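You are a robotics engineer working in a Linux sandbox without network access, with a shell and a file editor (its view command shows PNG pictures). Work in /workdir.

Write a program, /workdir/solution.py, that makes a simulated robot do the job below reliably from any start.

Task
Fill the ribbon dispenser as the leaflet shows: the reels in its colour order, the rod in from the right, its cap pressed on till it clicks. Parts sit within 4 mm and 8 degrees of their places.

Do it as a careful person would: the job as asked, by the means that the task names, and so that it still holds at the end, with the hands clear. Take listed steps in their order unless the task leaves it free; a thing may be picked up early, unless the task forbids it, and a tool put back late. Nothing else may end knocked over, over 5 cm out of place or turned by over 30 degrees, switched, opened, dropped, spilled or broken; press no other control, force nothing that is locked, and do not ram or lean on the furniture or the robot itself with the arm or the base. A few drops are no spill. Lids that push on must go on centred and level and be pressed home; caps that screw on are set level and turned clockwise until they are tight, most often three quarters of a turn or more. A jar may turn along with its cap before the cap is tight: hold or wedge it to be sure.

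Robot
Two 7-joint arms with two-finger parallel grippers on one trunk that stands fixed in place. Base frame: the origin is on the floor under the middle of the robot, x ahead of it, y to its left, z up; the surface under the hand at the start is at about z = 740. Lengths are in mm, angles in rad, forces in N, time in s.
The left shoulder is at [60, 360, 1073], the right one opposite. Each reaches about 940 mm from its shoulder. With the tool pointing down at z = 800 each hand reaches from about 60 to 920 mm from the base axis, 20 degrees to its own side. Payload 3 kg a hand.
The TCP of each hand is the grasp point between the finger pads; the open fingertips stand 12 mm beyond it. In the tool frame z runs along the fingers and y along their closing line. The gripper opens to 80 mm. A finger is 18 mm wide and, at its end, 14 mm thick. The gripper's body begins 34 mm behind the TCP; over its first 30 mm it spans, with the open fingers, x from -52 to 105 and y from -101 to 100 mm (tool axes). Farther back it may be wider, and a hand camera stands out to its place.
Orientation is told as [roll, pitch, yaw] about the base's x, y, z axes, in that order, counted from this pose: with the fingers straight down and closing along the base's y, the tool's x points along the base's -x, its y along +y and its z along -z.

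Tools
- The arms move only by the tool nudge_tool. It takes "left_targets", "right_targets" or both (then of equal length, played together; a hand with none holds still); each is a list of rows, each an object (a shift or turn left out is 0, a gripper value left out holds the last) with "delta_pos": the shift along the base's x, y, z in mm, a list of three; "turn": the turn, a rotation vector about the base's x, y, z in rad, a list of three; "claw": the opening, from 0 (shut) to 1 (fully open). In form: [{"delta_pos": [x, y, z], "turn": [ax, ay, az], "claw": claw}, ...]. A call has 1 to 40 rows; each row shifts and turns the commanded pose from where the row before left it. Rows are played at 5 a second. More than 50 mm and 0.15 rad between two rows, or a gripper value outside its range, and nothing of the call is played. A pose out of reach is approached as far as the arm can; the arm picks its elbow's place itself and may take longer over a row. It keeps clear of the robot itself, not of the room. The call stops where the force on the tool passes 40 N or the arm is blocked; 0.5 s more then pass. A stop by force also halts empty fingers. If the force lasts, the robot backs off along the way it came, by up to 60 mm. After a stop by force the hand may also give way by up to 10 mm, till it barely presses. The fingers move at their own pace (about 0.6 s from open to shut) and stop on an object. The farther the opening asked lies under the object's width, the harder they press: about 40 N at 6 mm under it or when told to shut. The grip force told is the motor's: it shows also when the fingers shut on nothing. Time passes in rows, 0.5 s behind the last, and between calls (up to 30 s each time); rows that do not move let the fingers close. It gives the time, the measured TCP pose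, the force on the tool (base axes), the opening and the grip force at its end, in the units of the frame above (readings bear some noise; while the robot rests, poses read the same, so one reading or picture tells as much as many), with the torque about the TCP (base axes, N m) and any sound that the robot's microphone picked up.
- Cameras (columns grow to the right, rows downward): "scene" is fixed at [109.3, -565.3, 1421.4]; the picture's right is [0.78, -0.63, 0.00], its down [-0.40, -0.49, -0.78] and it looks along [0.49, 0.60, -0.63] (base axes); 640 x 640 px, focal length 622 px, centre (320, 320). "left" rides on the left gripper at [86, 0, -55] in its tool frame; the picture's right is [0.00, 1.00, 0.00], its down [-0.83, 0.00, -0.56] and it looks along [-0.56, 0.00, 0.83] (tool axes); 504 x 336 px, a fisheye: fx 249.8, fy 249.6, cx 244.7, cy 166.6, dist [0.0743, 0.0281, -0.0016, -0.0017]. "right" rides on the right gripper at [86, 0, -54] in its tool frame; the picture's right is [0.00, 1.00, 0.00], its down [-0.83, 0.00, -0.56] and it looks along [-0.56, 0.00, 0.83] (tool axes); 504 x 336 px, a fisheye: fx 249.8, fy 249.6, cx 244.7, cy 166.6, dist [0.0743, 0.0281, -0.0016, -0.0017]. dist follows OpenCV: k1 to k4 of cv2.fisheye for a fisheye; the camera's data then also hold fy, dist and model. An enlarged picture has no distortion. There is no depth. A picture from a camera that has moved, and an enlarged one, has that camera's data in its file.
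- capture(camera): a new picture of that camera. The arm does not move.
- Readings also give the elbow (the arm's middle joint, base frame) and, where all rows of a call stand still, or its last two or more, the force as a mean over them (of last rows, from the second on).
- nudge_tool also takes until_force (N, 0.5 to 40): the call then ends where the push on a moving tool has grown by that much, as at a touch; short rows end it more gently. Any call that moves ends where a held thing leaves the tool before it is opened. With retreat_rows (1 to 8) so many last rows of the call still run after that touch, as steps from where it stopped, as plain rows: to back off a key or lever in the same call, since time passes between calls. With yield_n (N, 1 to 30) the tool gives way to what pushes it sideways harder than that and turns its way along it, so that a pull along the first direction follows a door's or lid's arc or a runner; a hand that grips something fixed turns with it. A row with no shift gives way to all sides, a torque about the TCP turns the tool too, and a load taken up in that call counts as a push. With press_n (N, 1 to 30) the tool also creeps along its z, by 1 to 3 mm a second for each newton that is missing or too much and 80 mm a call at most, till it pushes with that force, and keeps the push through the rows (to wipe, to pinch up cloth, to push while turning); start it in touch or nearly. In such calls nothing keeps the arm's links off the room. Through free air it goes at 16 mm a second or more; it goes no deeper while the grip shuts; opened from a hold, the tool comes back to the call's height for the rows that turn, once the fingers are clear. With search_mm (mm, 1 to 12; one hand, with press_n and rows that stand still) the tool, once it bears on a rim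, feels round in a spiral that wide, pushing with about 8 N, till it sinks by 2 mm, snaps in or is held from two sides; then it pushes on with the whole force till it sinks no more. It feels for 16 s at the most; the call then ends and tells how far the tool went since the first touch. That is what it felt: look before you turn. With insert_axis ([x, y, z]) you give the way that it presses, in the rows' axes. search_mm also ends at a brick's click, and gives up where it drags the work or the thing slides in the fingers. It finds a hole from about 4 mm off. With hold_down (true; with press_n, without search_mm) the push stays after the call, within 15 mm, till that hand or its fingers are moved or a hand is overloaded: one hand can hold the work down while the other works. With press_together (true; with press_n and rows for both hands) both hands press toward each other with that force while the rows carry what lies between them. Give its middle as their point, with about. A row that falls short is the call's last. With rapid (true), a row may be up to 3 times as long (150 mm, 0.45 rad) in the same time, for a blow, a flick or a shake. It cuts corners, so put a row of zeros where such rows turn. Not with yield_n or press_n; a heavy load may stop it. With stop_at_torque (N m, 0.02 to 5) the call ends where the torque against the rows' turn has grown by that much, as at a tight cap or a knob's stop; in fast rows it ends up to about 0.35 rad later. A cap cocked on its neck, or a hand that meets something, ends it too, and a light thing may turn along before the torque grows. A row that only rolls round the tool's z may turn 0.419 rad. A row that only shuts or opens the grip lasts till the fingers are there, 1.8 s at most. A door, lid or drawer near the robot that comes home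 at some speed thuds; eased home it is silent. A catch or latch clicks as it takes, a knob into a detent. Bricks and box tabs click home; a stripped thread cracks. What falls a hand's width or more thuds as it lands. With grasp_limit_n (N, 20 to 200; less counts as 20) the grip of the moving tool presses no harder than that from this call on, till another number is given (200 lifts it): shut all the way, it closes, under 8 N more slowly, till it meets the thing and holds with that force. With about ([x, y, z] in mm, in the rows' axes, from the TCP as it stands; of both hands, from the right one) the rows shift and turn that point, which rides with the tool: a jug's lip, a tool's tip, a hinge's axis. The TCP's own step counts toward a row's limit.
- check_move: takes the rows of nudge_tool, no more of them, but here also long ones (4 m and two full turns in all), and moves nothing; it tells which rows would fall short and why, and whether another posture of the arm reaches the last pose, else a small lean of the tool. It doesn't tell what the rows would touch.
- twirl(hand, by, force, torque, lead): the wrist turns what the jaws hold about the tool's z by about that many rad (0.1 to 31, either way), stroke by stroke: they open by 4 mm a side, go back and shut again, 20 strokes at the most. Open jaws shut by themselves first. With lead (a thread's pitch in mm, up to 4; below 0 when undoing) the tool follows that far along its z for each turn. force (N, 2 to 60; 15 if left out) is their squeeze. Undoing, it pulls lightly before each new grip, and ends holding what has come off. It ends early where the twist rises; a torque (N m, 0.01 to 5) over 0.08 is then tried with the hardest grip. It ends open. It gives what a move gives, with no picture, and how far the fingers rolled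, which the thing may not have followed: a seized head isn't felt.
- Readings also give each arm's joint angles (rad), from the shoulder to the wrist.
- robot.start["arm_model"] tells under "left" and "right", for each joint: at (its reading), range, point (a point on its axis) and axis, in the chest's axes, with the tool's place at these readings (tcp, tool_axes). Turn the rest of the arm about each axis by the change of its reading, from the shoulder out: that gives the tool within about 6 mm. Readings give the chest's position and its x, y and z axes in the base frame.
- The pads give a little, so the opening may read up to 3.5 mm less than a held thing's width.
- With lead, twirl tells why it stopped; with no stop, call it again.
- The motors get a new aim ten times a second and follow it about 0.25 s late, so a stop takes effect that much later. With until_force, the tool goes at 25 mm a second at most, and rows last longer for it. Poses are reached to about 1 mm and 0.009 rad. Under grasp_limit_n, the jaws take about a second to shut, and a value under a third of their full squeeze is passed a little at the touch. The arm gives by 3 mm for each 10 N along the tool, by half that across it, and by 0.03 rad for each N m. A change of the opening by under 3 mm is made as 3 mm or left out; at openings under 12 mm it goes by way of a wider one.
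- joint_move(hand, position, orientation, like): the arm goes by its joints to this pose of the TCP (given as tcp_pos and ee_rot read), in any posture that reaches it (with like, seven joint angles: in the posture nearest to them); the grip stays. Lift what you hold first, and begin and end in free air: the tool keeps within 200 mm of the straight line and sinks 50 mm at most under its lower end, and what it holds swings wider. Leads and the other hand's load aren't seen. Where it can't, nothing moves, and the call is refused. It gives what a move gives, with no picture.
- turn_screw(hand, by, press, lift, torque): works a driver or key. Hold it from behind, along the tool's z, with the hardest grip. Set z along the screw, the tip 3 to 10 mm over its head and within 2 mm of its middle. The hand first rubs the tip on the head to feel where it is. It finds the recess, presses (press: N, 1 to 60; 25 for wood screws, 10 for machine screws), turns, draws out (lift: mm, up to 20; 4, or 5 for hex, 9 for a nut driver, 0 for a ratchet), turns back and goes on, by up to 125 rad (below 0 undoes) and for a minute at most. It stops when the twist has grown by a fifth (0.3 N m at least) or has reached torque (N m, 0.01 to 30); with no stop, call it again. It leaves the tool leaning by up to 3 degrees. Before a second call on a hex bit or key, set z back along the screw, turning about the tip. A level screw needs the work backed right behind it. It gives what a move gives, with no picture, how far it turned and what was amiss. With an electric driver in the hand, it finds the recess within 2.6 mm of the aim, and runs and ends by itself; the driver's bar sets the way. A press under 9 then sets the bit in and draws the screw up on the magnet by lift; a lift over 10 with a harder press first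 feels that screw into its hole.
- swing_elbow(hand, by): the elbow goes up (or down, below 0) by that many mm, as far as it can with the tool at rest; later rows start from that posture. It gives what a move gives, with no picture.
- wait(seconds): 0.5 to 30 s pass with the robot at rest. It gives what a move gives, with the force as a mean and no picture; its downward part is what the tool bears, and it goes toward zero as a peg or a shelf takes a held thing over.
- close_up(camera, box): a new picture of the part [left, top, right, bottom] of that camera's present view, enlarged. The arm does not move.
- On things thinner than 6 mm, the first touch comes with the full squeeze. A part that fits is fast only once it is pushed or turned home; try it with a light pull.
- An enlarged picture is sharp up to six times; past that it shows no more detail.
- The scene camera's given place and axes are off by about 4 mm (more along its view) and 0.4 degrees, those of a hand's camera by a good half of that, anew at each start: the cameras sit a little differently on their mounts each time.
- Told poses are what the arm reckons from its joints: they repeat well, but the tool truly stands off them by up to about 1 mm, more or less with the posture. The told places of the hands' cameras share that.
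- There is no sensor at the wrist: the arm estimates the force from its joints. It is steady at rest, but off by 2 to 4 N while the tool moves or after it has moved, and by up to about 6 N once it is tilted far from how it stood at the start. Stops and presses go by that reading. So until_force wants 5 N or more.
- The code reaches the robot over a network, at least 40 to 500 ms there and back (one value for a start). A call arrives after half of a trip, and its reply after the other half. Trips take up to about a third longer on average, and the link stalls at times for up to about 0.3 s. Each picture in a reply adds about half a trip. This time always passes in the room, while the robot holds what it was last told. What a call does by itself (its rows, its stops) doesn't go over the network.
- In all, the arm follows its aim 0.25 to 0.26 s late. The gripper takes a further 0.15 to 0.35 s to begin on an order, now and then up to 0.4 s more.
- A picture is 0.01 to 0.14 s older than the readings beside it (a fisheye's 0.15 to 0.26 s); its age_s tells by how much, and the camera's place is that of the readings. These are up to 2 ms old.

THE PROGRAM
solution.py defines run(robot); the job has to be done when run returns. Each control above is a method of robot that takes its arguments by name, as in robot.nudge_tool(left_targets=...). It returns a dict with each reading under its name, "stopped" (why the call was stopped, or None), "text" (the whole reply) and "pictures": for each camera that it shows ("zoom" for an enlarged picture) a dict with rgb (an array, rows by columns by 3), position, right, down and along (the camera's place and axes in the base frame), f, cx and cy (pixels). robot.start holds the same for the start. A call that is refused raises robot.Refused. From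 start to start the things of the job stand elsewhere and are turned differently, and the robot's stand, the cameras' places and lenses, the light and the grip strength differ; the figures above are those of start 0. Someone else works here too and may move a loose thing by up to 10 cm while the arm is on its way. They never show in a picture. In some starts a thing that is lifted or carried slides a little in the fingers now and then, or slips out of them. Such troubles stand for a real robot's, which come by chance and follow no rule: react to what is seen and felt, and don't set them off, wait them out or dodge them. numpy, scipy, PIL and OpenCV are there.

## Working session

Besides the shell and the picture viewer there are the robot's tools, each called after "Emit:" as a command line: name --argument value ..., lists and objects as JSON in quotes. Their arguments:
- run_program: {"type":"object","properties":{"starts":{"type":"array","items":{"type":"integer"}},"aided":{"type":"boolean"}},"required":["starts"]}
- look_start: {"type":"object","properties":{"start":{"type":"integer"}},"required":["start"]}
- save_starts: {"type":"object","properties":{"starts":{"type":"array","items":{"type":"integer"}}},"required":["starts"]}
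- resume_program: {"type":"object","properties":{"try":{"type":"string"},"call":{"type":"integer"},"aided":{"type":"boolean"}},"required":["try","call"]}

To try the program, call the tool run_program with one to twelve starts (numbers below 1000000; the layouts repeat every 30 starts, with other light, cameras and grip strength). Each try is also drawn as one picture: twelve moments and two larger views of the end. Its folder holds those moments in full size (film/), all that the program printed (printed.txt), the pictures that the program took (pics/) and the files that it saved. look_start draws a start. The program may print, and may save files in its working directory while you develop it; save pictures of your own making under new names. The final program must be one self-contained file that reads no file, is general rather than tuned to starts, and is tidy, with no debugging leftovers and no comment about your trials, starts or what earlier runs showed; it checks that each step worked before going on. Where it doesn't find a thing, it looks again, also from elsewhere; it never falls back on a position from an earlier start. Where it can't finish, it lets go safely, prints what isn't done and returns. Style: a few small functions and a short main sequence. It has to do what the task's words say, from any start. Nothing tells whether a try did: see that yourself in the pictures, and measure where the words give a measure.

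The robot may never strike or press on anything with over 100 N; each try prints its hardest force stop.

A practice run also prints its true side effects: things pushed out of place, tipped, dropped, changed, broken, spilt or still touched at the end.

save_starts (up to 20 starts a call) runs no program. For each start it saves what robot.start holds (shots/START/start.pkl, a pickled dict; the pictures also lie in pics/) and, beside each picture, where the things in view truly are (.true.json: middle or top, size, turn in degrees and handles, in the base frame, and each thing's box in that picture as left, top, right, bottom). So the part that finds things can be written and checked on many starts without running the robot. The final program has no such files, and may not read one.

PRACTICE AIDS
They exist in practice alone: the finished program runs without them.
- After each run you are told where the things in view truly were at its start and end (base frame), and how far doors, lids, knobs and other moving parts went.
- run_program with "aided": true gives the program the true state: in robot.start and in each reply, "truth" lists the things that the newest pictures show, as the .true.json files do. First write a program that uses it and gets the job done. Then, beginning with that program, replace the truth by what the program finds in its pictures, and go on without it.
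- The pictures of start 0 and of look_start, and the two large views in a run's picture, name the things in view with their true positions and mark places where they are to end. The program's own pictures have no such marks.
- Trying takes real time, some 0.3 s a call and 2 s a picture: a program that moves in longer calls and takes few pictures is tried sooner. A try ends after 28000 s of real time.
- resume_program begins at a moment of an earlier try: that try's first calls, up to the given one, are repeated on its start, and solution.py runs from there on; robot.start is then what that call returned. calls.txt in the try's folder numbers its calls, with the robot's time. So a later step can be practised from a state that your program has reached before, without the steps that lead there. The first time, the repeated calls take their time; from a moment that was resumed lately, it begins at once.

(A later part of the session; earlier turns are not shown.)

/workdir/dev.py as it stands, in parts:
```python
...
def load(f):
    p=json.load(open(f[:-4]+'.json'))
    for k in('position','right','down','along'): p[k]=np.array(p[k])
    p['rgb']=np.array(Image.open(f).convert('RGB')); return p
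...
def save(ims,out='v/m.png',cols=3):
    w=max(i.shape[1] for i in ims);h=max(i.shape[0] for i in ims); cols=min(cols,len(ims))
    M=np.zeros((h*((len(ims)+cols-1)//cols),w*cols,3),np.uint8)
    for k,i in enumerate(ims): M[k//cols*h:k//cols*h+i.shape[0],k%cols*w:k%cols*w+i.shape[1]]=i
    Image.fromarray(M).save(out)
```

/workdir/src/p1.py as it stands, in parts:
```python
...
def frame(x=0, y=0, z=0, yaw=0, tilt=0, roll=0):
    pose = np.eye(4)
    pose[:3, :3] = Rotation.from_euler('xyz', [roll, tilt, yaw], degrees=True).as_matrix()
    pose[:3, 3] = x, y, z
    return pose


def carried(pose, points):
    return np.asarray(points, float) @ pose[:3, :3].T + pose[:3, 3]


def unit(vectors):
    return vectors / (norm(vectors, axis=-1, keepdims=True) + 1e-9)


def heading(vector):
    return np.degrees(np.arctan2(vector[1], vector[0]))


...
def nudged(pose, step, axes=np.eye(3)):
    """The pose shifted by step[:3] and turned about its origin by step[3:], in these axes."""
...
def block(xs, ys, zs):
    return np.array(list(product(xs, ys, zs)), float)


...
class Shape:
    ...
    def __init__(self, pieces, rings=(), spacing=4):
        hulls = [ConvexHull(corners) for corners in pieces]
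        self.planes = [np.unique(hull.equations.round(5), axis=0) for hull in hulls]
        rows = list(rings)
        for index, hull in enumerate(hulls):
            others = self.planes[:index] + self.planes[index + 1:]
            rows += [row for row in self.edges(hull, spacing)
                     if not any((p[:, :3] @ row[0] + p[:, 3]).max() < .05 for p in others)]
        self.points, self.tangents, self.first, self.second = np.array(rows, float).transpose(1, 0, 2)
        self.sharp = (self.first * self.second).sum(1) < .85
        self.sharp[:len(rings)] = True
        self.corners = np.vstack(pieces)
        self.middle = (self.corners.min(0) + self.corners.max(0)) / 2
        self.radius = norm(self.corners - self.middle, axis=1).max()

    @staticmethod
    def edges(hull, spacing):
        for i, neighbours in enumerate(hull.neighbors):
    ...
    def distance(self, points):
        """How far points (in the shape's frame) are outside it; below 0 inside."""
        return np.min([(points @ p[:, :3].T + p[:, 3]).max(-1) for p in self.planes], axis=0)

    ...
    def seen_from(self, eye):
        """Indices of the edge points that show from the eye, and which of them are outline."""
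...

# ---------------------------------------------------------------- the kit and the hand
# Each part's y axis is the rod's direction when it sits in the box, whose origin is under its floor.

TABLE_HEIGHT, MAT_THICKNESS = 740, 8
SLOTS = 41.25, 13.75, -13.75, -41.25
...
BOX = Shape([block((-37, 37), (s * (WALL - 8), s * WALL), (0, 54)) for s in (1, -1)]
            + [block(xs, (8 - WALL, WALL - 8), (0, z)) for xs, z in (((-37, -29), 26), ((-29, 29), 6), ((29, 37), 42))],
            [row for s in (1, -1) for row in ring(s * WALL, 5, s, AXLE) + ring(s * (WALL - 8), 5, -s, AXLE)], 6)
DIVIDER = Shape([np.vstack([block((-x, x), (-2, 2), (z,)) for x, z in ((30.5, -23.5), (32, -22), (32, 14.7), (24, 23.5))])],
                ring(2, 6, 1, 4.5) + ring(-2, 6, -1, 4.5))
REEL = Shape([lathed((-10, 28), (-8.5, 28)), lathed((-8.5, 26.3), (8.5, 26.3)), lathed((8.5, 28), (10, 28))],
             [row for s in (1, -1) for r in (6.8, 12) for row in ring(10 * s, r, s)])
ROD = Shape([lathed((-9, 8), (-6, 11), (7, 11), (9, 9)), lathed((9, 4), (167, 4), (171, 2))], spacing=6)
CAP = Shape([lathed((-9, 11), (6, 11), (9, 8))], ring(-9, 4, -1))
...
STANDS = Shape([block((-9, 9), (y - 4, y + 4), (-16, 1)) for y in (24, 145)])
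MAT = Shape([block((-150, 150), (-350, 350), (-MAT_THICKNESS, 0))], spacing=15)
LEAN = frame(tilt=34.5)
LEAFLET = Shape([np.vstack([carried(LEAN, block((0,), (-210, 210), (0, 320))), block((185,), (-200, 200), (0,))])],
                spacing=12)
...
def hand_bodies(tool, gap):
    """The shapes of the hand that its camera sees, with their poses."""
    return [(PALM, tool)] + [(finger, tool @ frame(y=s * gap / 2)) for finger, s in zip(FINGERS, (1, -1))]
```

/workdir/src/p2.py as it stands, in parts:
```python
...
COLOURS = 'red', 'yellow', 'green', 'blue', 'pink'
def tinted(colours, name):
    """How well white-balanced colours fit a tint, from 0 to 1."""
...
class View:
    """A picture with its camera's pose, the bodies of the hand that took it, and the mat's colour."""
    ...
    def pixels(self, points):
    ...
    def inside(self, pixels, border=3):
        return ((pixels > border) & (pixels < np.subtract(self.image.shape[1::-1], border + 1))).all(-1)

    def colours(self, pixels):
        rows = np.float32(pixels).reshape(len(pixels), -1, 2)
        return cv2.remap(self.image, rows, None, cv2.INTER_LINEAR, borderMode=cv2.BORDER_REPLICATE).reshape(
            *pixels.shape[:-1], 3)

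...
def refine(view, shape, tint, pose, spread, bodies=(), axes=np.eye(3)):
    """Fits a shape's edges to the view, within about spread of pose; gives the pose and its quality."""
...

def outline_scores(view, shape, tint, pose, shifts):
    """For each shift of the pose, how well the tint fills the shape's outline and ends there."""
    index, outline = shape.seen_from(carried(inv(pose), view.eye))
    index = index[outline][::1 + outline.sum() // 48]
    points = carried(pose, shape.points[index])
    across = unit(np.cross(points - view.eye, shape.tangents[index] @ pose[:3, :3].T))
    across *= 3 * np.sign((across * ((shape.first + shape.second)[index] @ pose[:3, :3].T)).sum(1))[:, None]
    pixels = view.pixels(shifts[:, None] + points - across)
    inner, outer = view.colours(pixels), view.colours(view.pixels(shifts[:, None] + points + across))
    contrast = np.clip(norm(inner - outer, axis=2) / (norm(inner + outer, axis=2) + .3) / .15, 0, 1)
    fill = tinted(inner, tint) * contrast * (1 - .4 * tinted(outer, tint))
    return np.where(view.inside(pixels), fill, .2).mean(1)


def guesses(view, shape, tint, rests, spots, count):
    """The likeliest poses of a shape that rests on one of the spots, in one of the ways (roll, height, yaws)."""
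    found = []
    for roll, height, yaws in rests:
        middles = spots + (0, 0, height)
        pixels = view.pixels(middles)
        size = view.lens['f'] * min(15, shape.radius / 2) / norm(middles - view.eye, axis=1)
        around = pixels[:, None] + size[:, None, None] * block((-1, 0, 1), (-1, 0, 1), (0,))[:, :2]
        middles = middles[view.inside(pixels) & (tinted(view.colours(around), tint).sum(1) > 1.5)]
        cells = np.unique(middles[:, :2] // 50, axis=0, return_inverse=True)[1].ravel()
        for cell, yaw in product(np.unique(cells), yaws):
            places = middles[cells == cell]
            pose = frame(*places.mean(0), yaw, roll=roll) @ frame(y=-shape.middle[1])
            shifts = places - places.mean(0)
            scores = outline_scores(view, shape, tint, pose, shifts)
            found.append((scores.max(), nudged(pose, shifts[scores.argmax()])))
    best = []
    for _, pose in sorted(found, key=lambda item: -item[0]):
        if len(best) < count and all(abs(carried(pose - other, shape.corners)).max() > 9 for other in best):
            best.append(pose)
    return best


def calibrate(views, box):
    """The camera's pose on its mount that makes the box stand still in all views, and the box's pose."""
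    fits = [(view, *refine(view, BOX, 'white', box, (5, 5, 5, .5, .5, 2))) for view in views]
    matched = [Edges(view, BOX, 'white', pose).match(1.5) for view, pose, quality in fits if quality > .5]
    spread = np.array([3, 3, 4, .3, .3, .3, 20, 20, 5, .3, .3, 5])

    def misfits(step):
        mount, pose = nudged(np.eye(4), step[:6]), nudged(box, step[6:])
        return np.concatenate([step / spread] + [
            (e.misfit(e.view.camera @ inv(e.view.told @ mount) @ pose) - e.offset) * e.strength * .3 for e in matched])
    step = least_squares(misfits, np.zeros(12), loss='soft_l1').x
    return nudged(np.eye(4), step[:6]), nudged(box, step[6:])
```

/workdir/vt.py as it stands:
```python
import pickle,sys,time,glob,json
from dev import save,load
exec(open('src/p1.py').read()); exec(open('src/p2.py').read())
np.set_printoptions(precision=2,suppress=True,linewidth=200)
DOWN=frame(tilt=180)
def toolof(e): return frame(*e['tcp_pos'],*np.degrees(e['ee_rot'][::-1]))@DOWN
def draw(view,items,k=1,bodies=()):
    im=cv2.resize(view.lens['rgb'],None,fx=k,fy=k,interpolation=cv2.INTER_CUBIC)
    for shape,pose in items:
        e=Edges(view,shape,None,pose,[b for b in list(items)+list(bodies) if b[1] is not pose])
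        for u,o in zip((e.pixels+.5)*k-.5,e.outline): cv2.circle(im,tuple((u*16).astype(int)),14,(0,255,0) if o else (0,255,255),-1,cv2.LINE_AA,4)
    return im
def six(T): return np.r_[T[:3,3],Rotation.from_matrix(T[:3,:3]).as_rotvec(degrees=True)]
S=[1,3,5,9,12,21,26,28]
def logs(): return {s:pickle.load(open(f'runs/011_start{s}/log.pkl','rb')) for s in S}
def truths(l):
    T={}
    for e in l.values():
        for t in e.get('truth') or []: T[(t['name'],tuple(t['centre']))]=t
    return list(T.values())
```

View /workdir/v/m.png

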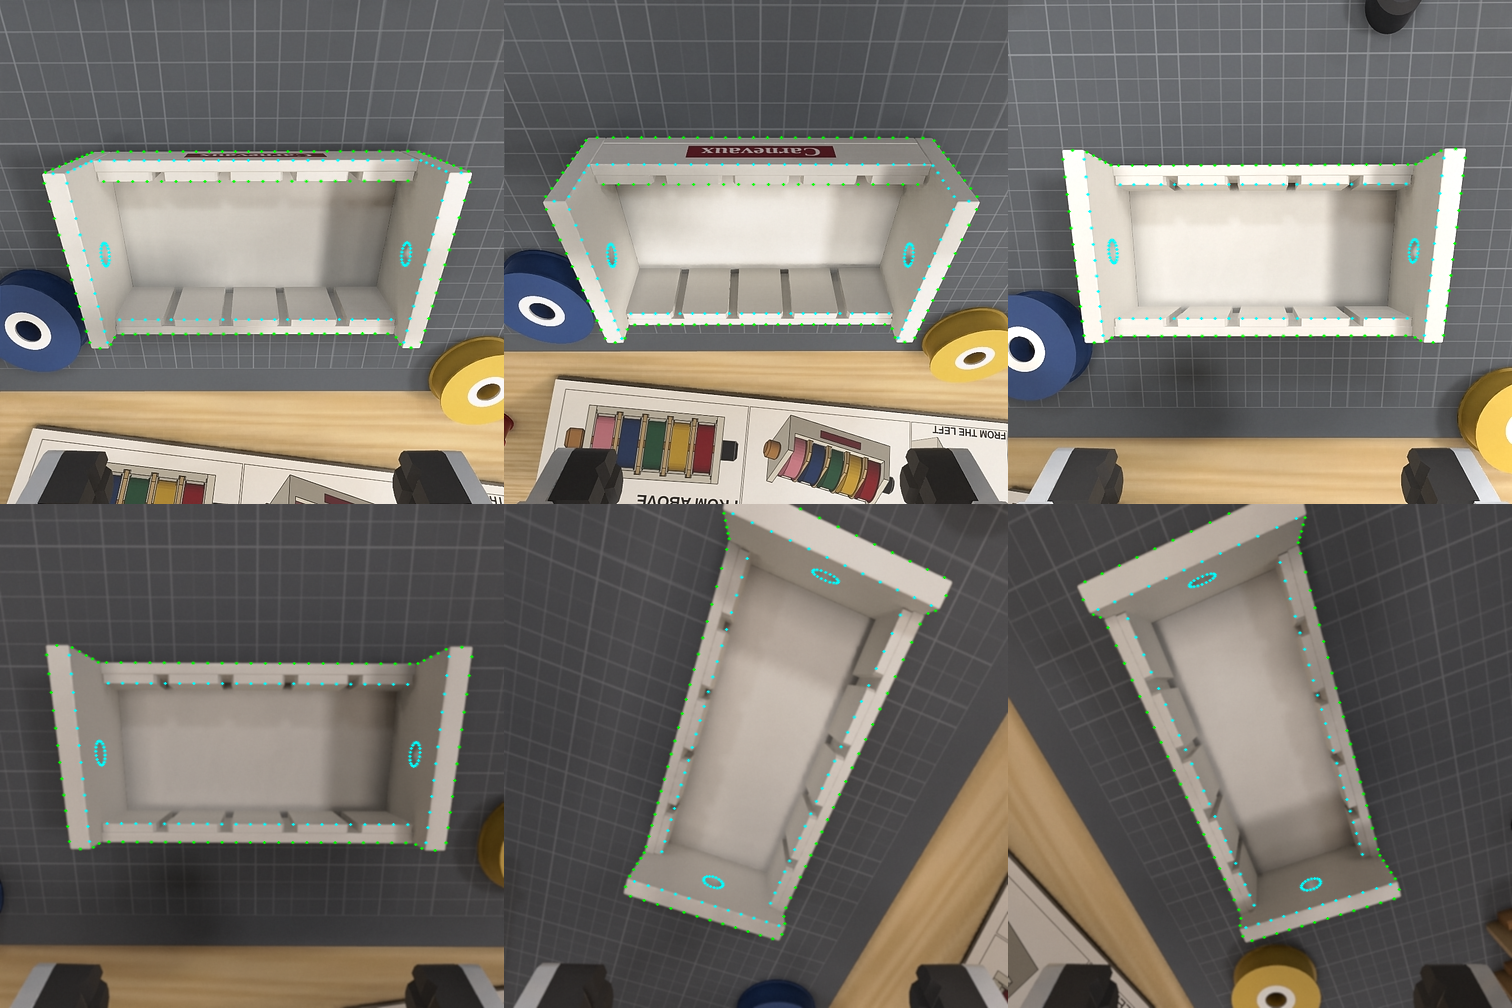

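```bash
cd /workdir && cat > t2.py <<'E'
from vt import *
L=logs(); M=pickle.load(open('mounts.pkl','rb')); ims=[]; ov=[]
for s in S:
    for h in('left','right'):
        e=L[s]['fingers30_'+h]; m,g=M[s,h]; tool=toolof(e); v=View(e['pic'],m,g); gap=e['finger_gap']
        k=8; y,z=np.meshgrid(np.arange(-40,40,1/k),np.arange(20,-20,-1/k))
        im=v.colours(v.pixels(carried(tool,np.dstack([9+0*y,y,z]))))
        # dark pad edges
        lum=im.mean(2); r=lum[(z[:,0]>-5)&(z[:,0]<8)].mean(0); d=np.abs(gaussian_filter1d(r,2,order=1)); Y=y[0]
        def pk(lo,hi,d,Y): w=(Y>lo)&(Y<hi); return Y[w][d[w].argmax()]
        a,b=pk(-29,-22,d,Y),pk(22,29,d,Y)
        c=lum[:,(abs(Y)>18)&(abs(Y)<24)].mean(1); dz=np.abs(gaussian_filter1d(c,2,order=1))
        print(s,h,gap,'mid %.2f half %.2f tip %.2f'%((a+b)/2,(b-a-gap)/2,pk(9,15,dz,z[:,0])))
        ims.append(np.uint8(np.clip(im*90,0,255)))
        if s==9: ov+= [draw(View(L[s][n+h]['pic'],m,g),hand_bodies(toolof(L[s][n+h]),L[s][n+h]['finger_gap'])) for n in('fingers30_','fingers_')]
save(ims[:6],'v/m.png',2); save(ov[:2],'v/m2.png',2)
E
python3 t2.py
```

```text
1 left 30.4 mid 0.44 half 9.36 tip 9.12
1 right 30.4 mid 0.38 half 9.43 tip 9.62
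3 left 29.7 mid -0.75 half 9.28 tip 13.88
3 right 29.5 mid 0.12 half 9.50 tip 9.12
5 left 29.8 mid -0.44 half 9.66 tip 9.12
5 right 30.5 mid 0.19 half 9.56 tip 9.62
9 left 30.4 mid -0.44 half 9.61 tip 13.25
9 right 30.1 mid -0.12 half 9.45 tip 9.62
12 left 30.0 mid -0.31 half 9.31 tip 10.00
12 right 29.7 mid -1.00 half 9.65 tip 9.12
21 left 30.2 mid -0.56 half 9.71 tip 9.12
21 right 30.2 mid 0.25 half 9.40 tip 9.50
26 left 29.7 mid -0.31 half 9.09 tip 14.88
26 right 29.7 mid 0.12 half 9.53 tip 9.50
28 left 29.8 mid 0.25 half 9.47 tip 13.88
28 right 29.4 mid -0.06 half 9.36 tip 9.12
```

View /workdir/v/m2.png

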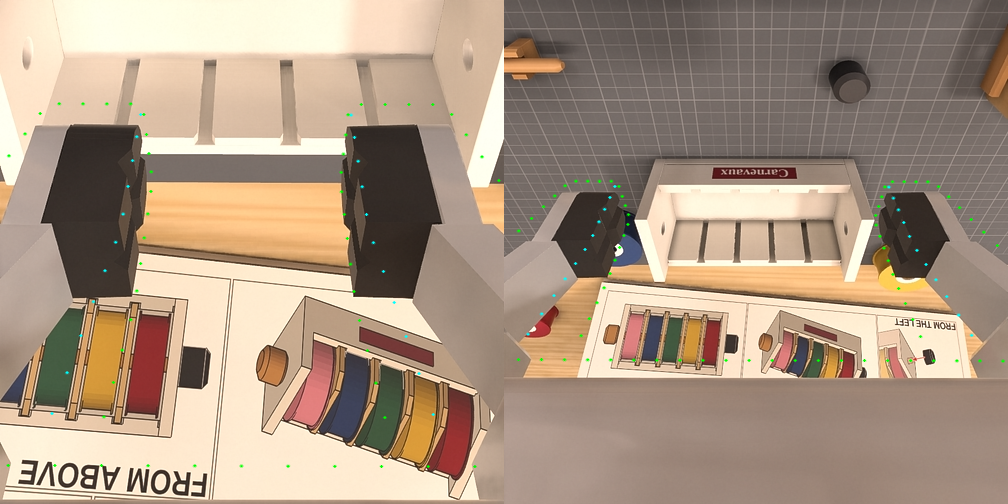

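```bash
cd /workdir && python3 - <<'E'
s=open('src/p2.py').read()
a=s.index('def outline_scores'); b=s.index('def calibrate')
s=s[:a]+'''def outline_scores(view, shape, tint, pose, shifts):
    """For each shift of the pose, how well the tint fills the shape's outline and ends there."""
    index, outline = shape.seen_from(carried(inv(pose), view.eye))
    index = index[outline][::1 + outline.sum() // 40]
    points, outward = carried(pose, shape.points[index]), (shape.first + shape.second)[index] @ pose[:3, :3].T
    across = unit(np.cross(points - view.eye, shape.tangents[index] @ pose[:3, :3].T))
    across *= shape.grain * np.sign((across * outward).sum(1))[:, None]
    pixels = view.pixels(shifts[:, None] + points - across)
    inner, outer = view.colours(pixels), view.colours(view.pixels(shifts[:, None] + points + across))
    contrast = np.clip(norm(inner - outer, axis=2) / (norm(inner + outer, axis=2) + .3) / .15, 0, 1)
    return np.where(view.inside(pixels), tinted(inner, tint) * contrast, .2).mean(1)


def guesses(view, shape, tint, rests, spots, count):
    """The likeliest poses of a shape that rests on one of the spots in one of the ways (roll, height, yaw range)."""
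    found = []
    for roll, height, span in rests:
        places = spots + (0, 0, height)
        around = view.pixels(places[:, None] + block((-1, 0, 1), (-1, 0, 1), (0,)) * min(15, shape.radius / 3))
        places = places[view.inside(around[:, 4]) & (tinted(view.colours(around), tint).sum(1) > 1.5)]
        cells = np.unique(places[:, :2] // (20 * shape.grain), axis=0, return_inverse=True)[1].ravel()
        yaws = np.linspace(-span / 2, span / 2, 1 + int(span * shape.radius / shape.grain / 120))
        for cell, yaw in product(np.unique(cells), yaws):
            middle = places[cells == cell].mean(0)
            pose, shifts = frame(*middle, yaw, roll=roll) @ frame(*-shape.middle), places[cells == cell] - middle
            scores = outline_scores(view, shape, tint, pose, shifts)
            found.append((scores.max(), nudged(pose, shifts[scores.argmax()])))
    best = []
    for score, pose in sorted(found, key=lambda item: -item[0]):
        if len(best) < count and score > .25 and all(apart(shape, pose, other) > 3 * shape.grain for other in best):
            best.append(pose)
    return best


'''+s[b:]
open('src/p2.py','w').write(s)
s=open('src/p1.py').read()
s=s.replace('''axis=1).max()

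    @static''','''axis=1).max()
        self.grain = max(3, self.radius / 30)

    @static''')
s=s.replace('''

# ---------------------------------------------------------------- the kit''','''

def apart(shape, pose, other):
    """How far the shape at one pose sticks out of itself at the other."""
    return shape.distance(carried(inv(other) @ pose, shape.corners)).max()


# ---------------------------------------------------------------- the kit''')
open('src/p1.py','w').write(s)
E
cat > t3.py <<'E'
from vt import *
L=logs(); M=pickle.load(open('mounts.pkl','rb')); ims=[]
K={'box':(BOX,'white',[(0,27,60)]),'mat':(MAT,'grey',[(0,-4,20)]),'leaf':(LEAFLET,'white',[(0,LEAFLET.middle[2]-8,50)]),'rod':(ROD,'wood',[(0,16,360)]),
 'cap':(CAP,'black',[(90,9,0),(-90,9,0),(0,11,360)]),'div':(DIVIDER,'wood',[(0,23.5,180),(90,2,360)])}
for c in COLOURS: K[c]=(REEL,c,[(90,10,0),(0,28,180)])
NAME={'box':'ribbon dispenser','mat':'ribbon dispenser board','leaf':'ribbon dispenser leaflet','rod':'wooden rod','cap':'end cap','div':'divider'}
for s in map(int,sys.argv[1].split(',')):
    l=L[s]; TT=truths(l)
    for vn in sys.argv[2].split(','):
        h=vn.split('_')[1]; e=l[vn]; m,g=M[s,h]; v=View(e['pic'],m,g,hand_bodies(toolof(e),80)); items=[]; o=[]
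        for n in sys.argv[3].split(','):
            sh,tint,rests=K[n]; t=time.time(); st=sh.grain*1.4
            spots=block(np.arange(280,1050,st),np.arange(-480,520,st),(748,))
            G=guesses(v,sh,tint,rests,spots,8 if n=='div' else 4); t1=time.time()-t
            F=sorted([refine(v,sh,tint,p,(sh.grain,sh.grain,1.5,*([4,4,4] if sh.radius<80 else [.5,.5,2]))) for p in G],key=lambda x:-x[1])
            tr=np.array([x['centre'] for x in TT if x['name']==NAME.get(n,'ribbon reel')])
            def err(p): c=carried(p,sh.middle); d=c-tr; return d[norm(d,axis=1).argmin()]
            o.append('%s %.1fs '%(n,t1)+' '.join('%.2f[%.0f]'%(q,norm(err(p))) for p,q in F))
            items+=[(sh,p) for p,q in F[:4 if n=='div' else 1] if q>.35]
        print(s,vn,' | '.join(o)); ims.append(draw(v,items,k=1.5))
save(ims[:8],'v/m.png',2)
E
python3 t3.py 9,28 front_left,back_left,front_right,back_right box,mat,leaf,cap,red,yellow,green,blue,pink
```

```text
Traceback (most recent call last):
  File "/workdir/t3.py", line 14, in <module>
    G=guesses(v,sh,tint,rests,spots,8 if n=='div' else 4); t1=time.time()-t
  File "<string>", line 172, in guesses
  File "<string>", line 47, in colours
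cv2.error: OpenCV(4.12.0) /io/opencv/modules/imgproc/src/imgwarp.cpp:1713: error: (-215:Assertion failed) dst.cols < SHRT_MAX && dst.rows < SHRT_MAX && src.cols < SHRT_MAX && src.rows < SHRT_MAX in function 'remap'
```

View /workdir/v/m.png

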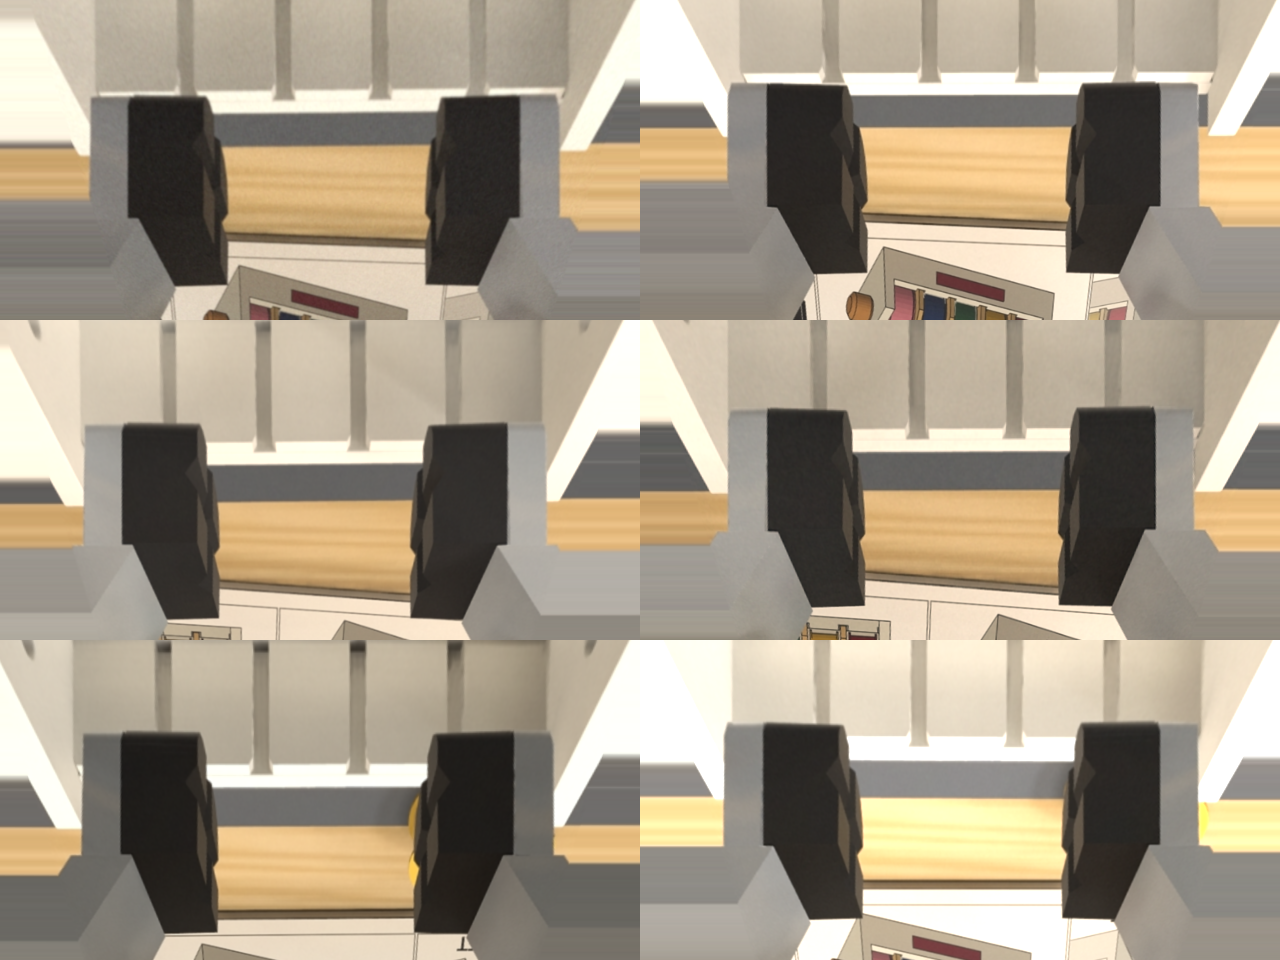

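```bash
cd /workdir && python3 - <<'E'
s=open('src/p2.py').read()
a=s.index('def calibrate')
s=s[:a]+'''def mount_from(sightings):
    """The camera's pose on its mount under which the box stands still and level in all (view, box pose) pairs."""
    start = frame(*sightings[0][1][:2, 3], MAT_HEIGHT, heading(sightings[0][1][:3, 0]))

    def misfits(step):
        mount, box = nudged(np.eye(4), step[:6]), nudged(start, step[6:])
        errors = [inv(box) @ view.told @ mount @ inv(view.camera) @ seen for view, seen in sightings]
        return np.concatenate([step / (3, 3, 4, .3, .3, .3, 99, 99, .5, .1, .1, 99)] + [
            np.r_[e[:3, 3] / .4, Rotation.from_matrix(e[:3, :3]).as_rotvec(degrees=True) / .2] for e in errors])
    return nudged(np.eye(4), least_squares(misfits, np.zeros(12), loss='soft_l1').x[:6])
'''
s=s.replace('''        rows = np.float32(pixels).reshape(len(pixels), -1, 2)
        return cv2.remap(self.image, rows, None, cv2.INTER_LINEAR, borderMode=cv2.BORDER_REPLICATE).reshape(
            *pixels.shape[:-1], 3)''','''        count = pixels.size // 2
        rows = np.resize(np.float32(pixels), (count // 256 + 1, 256, 2))
        colours = cv2.remap(self.image, rows, None, cv2.INTER_LINEAR, borderMode=cv2.BORDER_REPLICATE)
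        return colours.reshape(-1, 3)[:count].reshape(*pixels.shape[:-1], 3)''')
open('src/p2.py','w').write(s)
s=open('src/p1.py').read()
s=s.replace('TABLE_HEIGHT, MAT_THICKNESS = 740, 8','TABLE_HEIGHT, MAT_HEIGHT = 740, 748').replace('(-MAT_THICKNESS, 0)','(TABLE_HEIGHT - MAT_HEIGHT, 0)')
open('src/p1.py','w').write(s)
E
cat > t1.py <<'E'
from vt import *
L=logs(); M={}
for s in S:
    l=L[s]; B=frame(*[t['centre'] for t in truths(l) if t['name']=='ribbon dispenser'][0][:2],748)
    for h in('left','right'):
        pics=[(l[f'box{k}_{h}']['pic'],hand_bodies(toolof(l[f'box{k}_{h}']),80)) for k in range(5)]
        v=View(pics[0][0],grey=1); grey=np.median(v.colours(v.pixels(carried(B,block(np.arange(-75,-45,3),np.arange(-60,60,3),(0,))))),0)
        Vs=[View(p,grey=grey,bodies=bo) for p,bo in pics]
        si=[(v,refine(v,BOX,'white',nudged(B,np.array([3,-2,1,0,0,1.])),(5,5,5,1,1,2))[0]) for v in Vs]
        m=mount_from(si); M[s,h]=m,grey; m3=mount_from(si[1:2]+si[3:])
        o=np.array([six(inv(B)@v.told@m@inv(v.camera)@T) for v,T in si])
        print(s,h,'mount',six(m),'3v',(six(m3)-six(m))[:3],'box',o.mean(0)[[0,1,2,5]],'std',o.std(0)[:3])
pickle.dump(M,open('mounts.pkl','wb'))
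E
python3 t1.py; sed -i 's/pk(9,15,dz/pk(6,11,dz/' t2.py; python3 t2.py | awk '{printf "%s %s %s %s %s | ", $1,$2,$5,$7,$9}'; echo;  python3 t3.py 9,28 front_left,back_left,front_right,back_right box,mat,leaf,cap,red,yellow,green,blue,pink
```

```text
1 left mount [ 1.48 -2.28  1.07  0.02  0.08 -0.01] 3v [-0.01  0.02 -0.03] box [0.19 1.41 0.23 0.23] std [0.2  0.08 0.17]
1 right mount [ 2.05 -2.67 -0.44 -0.05  0.03 -0.03] 3v [-0.03  0.06  0.07] box [ 0.21 -0.24 -0.06  0.24] std [0.08 0.16 0.15]
3 left mount [-0.26  2.16  0.68 -0.09 -0.    0.03] 3v [-0.02 -0.23  0.  ] box [-0.2  -0.6   0.23 -0.07] std [0.28 0.07 0.11]
3 right mount [-0.02  1.03 -4.79  0.14  0.19  0.13] 3v [ 0.14 -0.16 -0.04] box [-0.12 -0.06  0.03  0.17] std [0.19 0.05 0.15]
5 left mount [-1.16  2.08 -2.74  0.15  0.03  0.04] 3v [ 0.05 -0.12  0.17] box [-0.44 -0.    0.28  0.02] std [0.22 0.23 0.17]
5 right mount [ 0.48  1.69 -0.18  0.03 -0.04  0.02] 3v [ 0.02 -0.03  0.01] box [0.08 0.32 0.06 0.2 ] std [0.13 0.06 0.07]
9 left mount [ 0.9   0.56  1.4  -0.12  0.07 -0.02] 3v [-0.01 -0.12  0.2 ] box [ 0.23 -0.02  0.51 -0.  ] std [0.41 0.16 0.1 ]
9 right mount [-1.46 -0.17 -3.72 -0.11  0.06  0.02] 3v [ 0.12  0.14 -0.07] box [-0.55  0.6  -0.11  0.08] std [0.06 0.12 0.23]
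12 left mount [-1.15 -2.71  0.91  0.06  0.06  0.13] 3v [ 0.06 -0.02  0.04] box [ 0.45 -0.39  0.33  0.07] std [0.27 0.15 0.1 ]
12 right mount [-0.61  1.38  1.82  0.09 -0.04 -0.03] 3v [0.1  0.16 0.02] box [-0.43 -1.15 -0.1  -0.32] std [0.05 0.25 0.19]
21 left mount [-0.64 -2.34 -0.47  0.05  0.07 -0.09] 3v [0.11 0.04 0.13] box [-0.96  0.25  0.19  0.04] std [0.13 0.24 0.2 ]
21 right mount [-1.86 -2.11  0.92  0.01  0.04  0.01] 3v [ 0.07  0.04 -0.08] box [ 0.01 -0.11  0.02  0.21] std [0.05 0.07 0.14]
26 left mount [-1.54 -0.52  1.26 -0.2  -0.19 -0.13] 3v [-0.   -0.01  0.18] box [ 0.37 -0.17  0.45 -0.14] std [0.35 0.1  0.2 ]
26 right mount [ 2.75 -0.85 -1.72  0.12  0.12 -0.05] 3v [0.16 0.08 0.11] box [-0.11  0.15 -0.09  0.07] std [0.15 0.21 0.25]
28 left mount [-2.05 -0.17 -1.13  0.01 -0.11 -0.08] 3v [ 0.11 -0.14  0.43] box [0.21 0.01 0.72 0.06] std [0.44 0.09 0.13]
28 right mount [-1.34 -1.33  2.96 -0.21 -0.09 -0.05] 3v [0.06 0.07 0.09] box [-0.01  0.85  0.24  0.05] std [0.2  0.14 0.24]
1 left 0.38 9.30 8.25 | 1 right 0.31 9.49 9.25 | 3 left -0.94 9.34 8.50 | 3 right -0.19 9.56 9.12 | 5 left -0.25 9.60 9.25 | 5 right 0.19 9.56 9.62 | 9 left -0.56 9.61 9.62 | 9 right -0.31 9.51 9.25 | 12 left -0.31 9.31 7.75 | 12 right -0.62 9.65 8.50 | 21 left -0.50 9.78 9.12 | 21 right 0.06 9.46 9.12 | 26 left -0.19 9.09 8.38 | 26 right -0.19 9.59 8.75 | 28 left 0.31 9.41 9.25 | 28 right 0.19 9.49 8.88 | 
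9 front_left box 3.7s 0.86[2] 0.86[2] 0.54[6] 0.53[3] | mat 0.1s 0.81[8] 0.81[8] 0.51[93] 0.50[88] | leaf 0.2s 0.43[231] 0.36[226] 0.26[260] 0.25[233] | cap 1.1s 0.62[2] 0.58[155] 0.56[3] 0.00[364] | red 0.2s 0.71[15] 0.31[44] 0.30[44] 0.28[42] | yellow 0.3s 0.87[1] 0.39[23] 0.30[27] 0.30[23] | green 0.2s 0.75[2] 0.32[24] 0.26[23] 0.25[23] | blue 0.2s  | pink 0.4s 0.25[28] 0.25[168] 0.23[162] 0.09[66]
9 back_left box 2.3s 0.90[1] 0.90[1] 0.38[211] 0.37[226] | mat 0.0s 0.57[8] 0.57[8] 0.33[252] 0.27[68] | leaf 0.2s 0.81[6] 0.80[5] 0.36[139] 0.34[155] | cap 0.9s 0.38[359] 0.00[482] 0.00[474] 0.00[465] | red 0.2s 0.25[172] 0.22[161] 0.22[191] 0.18[171] | yellow 0.3s 0.95[0] 0.29[19] 0.27[19] 0.22[22] | green 0.2s 0.30[19] 0.24[19] 0.24[23] 0.16[25] | blue 0.2s 0.21[31] 0.20[19] 0.15[36] 0.13[39] | pink 0.5s 0.86[2] 0.43[202] 0.33[214] 0.23[23]
9 front_right box 3.4s 0.85[2] 0.85[1] 0.85[2] 0.43[213] | mat 0.1s 0.82[9] 0.82[9] 0.73[118] 0.51[197] | leaf 0.2s 0.37[193] 0.30[221] 0.29[167] 0.28[193] | cap 0.9s 0.58[6] 0.00[289] 0.00[271] 0.00[278] | red 0.2s 0.84[13] 0.29[41] 0.25[39] 0.23[65] | yellow 0.6s 0.74[2] 0.72[7] 0.23[18] 0.21[20] | green 0.1s 0.20[176] | blue 0.2s 0.86[2] 0.30[24] 0.28[24] 0.27[23] | pink 0.4s 0.74[3] 0.25[41] 0.24[99] 0.20[134]
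9 back_right box 2.1s 0.83[2] 0.83[2] 0.54[35] 0.29[228] | mat 0.0s 0.70[8] 0.61[99] 0.61[99] 0.49[276] | leaf 0.2s 0.61[34] 0.58[14] 0.43[164] 0.42[95] | cap 0.8s 0.45[355] 0.00[456] 0.00[464] 0.00[437] | red 0.2s 0.85[8] 0.30[35] 0.24[36] 0.24[39] | yellow 0.7s 0.87[2] 0.45[26] 0.42[24] 0.31[26] | green 0.1s 0.21[166] 0.00[166] | blue 0.2s 0.88[1] 0.24[19] 0.24[20] 0.23[19] | pink 0.4s 0.24[149] 0.23[144] 0.22[151] 0.19[158]
28 front_left box 3.7s 0.86[2] 0.85[2] 0.84[2] 0.55[7] | mat 0.1s 0.82[91] 0.78[9] 0.75[148] 0.43[166] | leaf 0.2s 0.31[34] 0.23[218] 0.23[148] 0.20[174] | cap 1.6s 0.68[3] 0.50[3] 0.38[422] 0.35[414] | red 0.2s 0.83[2] 0.48[27] 0.36[26] 0.36[27] | yellow 1.4s 0.89[1] 0.39[21] 0.33[23] 0.31[24] | green 0.2s 0.77[3] 0.30[23] 0.27[23] 0.20[32] | blue 0.2s 0.79[7] 0.79[3] 0.24[25] 0.24[26] | pink 0.5s 0.83[3] 0.43[23] 0.37[25] 0.27[24]
28 back_left box 2.9s 0.93[1] 0.93[1] 0.93[1] 0.41[250] | mat 0.1s 0.73[88] 0.63[8] 0.33[308] 0.19[200] | leaf 0.2s 0.67[4] 0.60[2] 0.36[150] 0.33[53] | cap 1.0s 0.78[666] 0.58[473] 0.45[438] 0.00[513] | red 0.2s 0.24[220] 0.19[147] 0.12[192] 0.09[183] | yellow 1.1s 0.95[1] 0.26[18] 0.26[18] 0.22[25] | green 0.3s 0.81[3] 0.32[19] 0.23[20] 0.21[19] | blue 0.2s  | pink 0.5s 0.91[1] 0.33[21] 0.31[20] 0.24[20]
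28 front_right box 3.5s 0.86[2] 0.85[2] 0.85[2] 0.70[3] | mat 0.1s 0.72[8] 0.72[8] 0.58[149] 0.42[168] | leaf 0.2s 0.34[176] 0.27[142] 0.25[183] 0.24[161] | cap 0.8s 0.53[4] 0.00[311] 0.00[325] 0.00[318] | red 0.2s 0.83[2] 0.35[22] 0.28[24] 0.20[26] | yellow 0.9s 0.56[3] 0.29[31] 0.20[44] 0.19[47] | green 0.1s 0.20[182] 0.16[138] 0.10[137] | blue 0.2s 0.81[3] 0.30[23] 0.25[22] 0.24[23] | pink 0.4s 0.71[7] 0.71[13] 0.28[31] 0.14[25]
28 back_right box 2.3s 0.80[2] 0.80[2] 0.79[2] 0.52[35] | mat 0.0s 0.78[8] 0.78[8] 0.78[8] 0.63[109] | leaf 0.2s 0.90[3] 0.57[124] 0.51[12] 0.36[182] | cap 0.6s 0.63[430] 0.55[442] 0.00[533] 0.00[473] | red 0.2s 0.87[1] 0.24[19] 0.23[18] 0.23[19] | yellow 0.7s 0.20[168] 0.18[50] 0.18[169] 0.14[35] | green 0.2s 0.18[164] 0.13[142] 0.11[168] 0.09[168] | blue 0.2s 0.76[1] 0.21[19] 0.21[20] 0.20[20] | pink 0.4s 0.00[469] 0.00[468] 0.00[467] 0.00[455]
```

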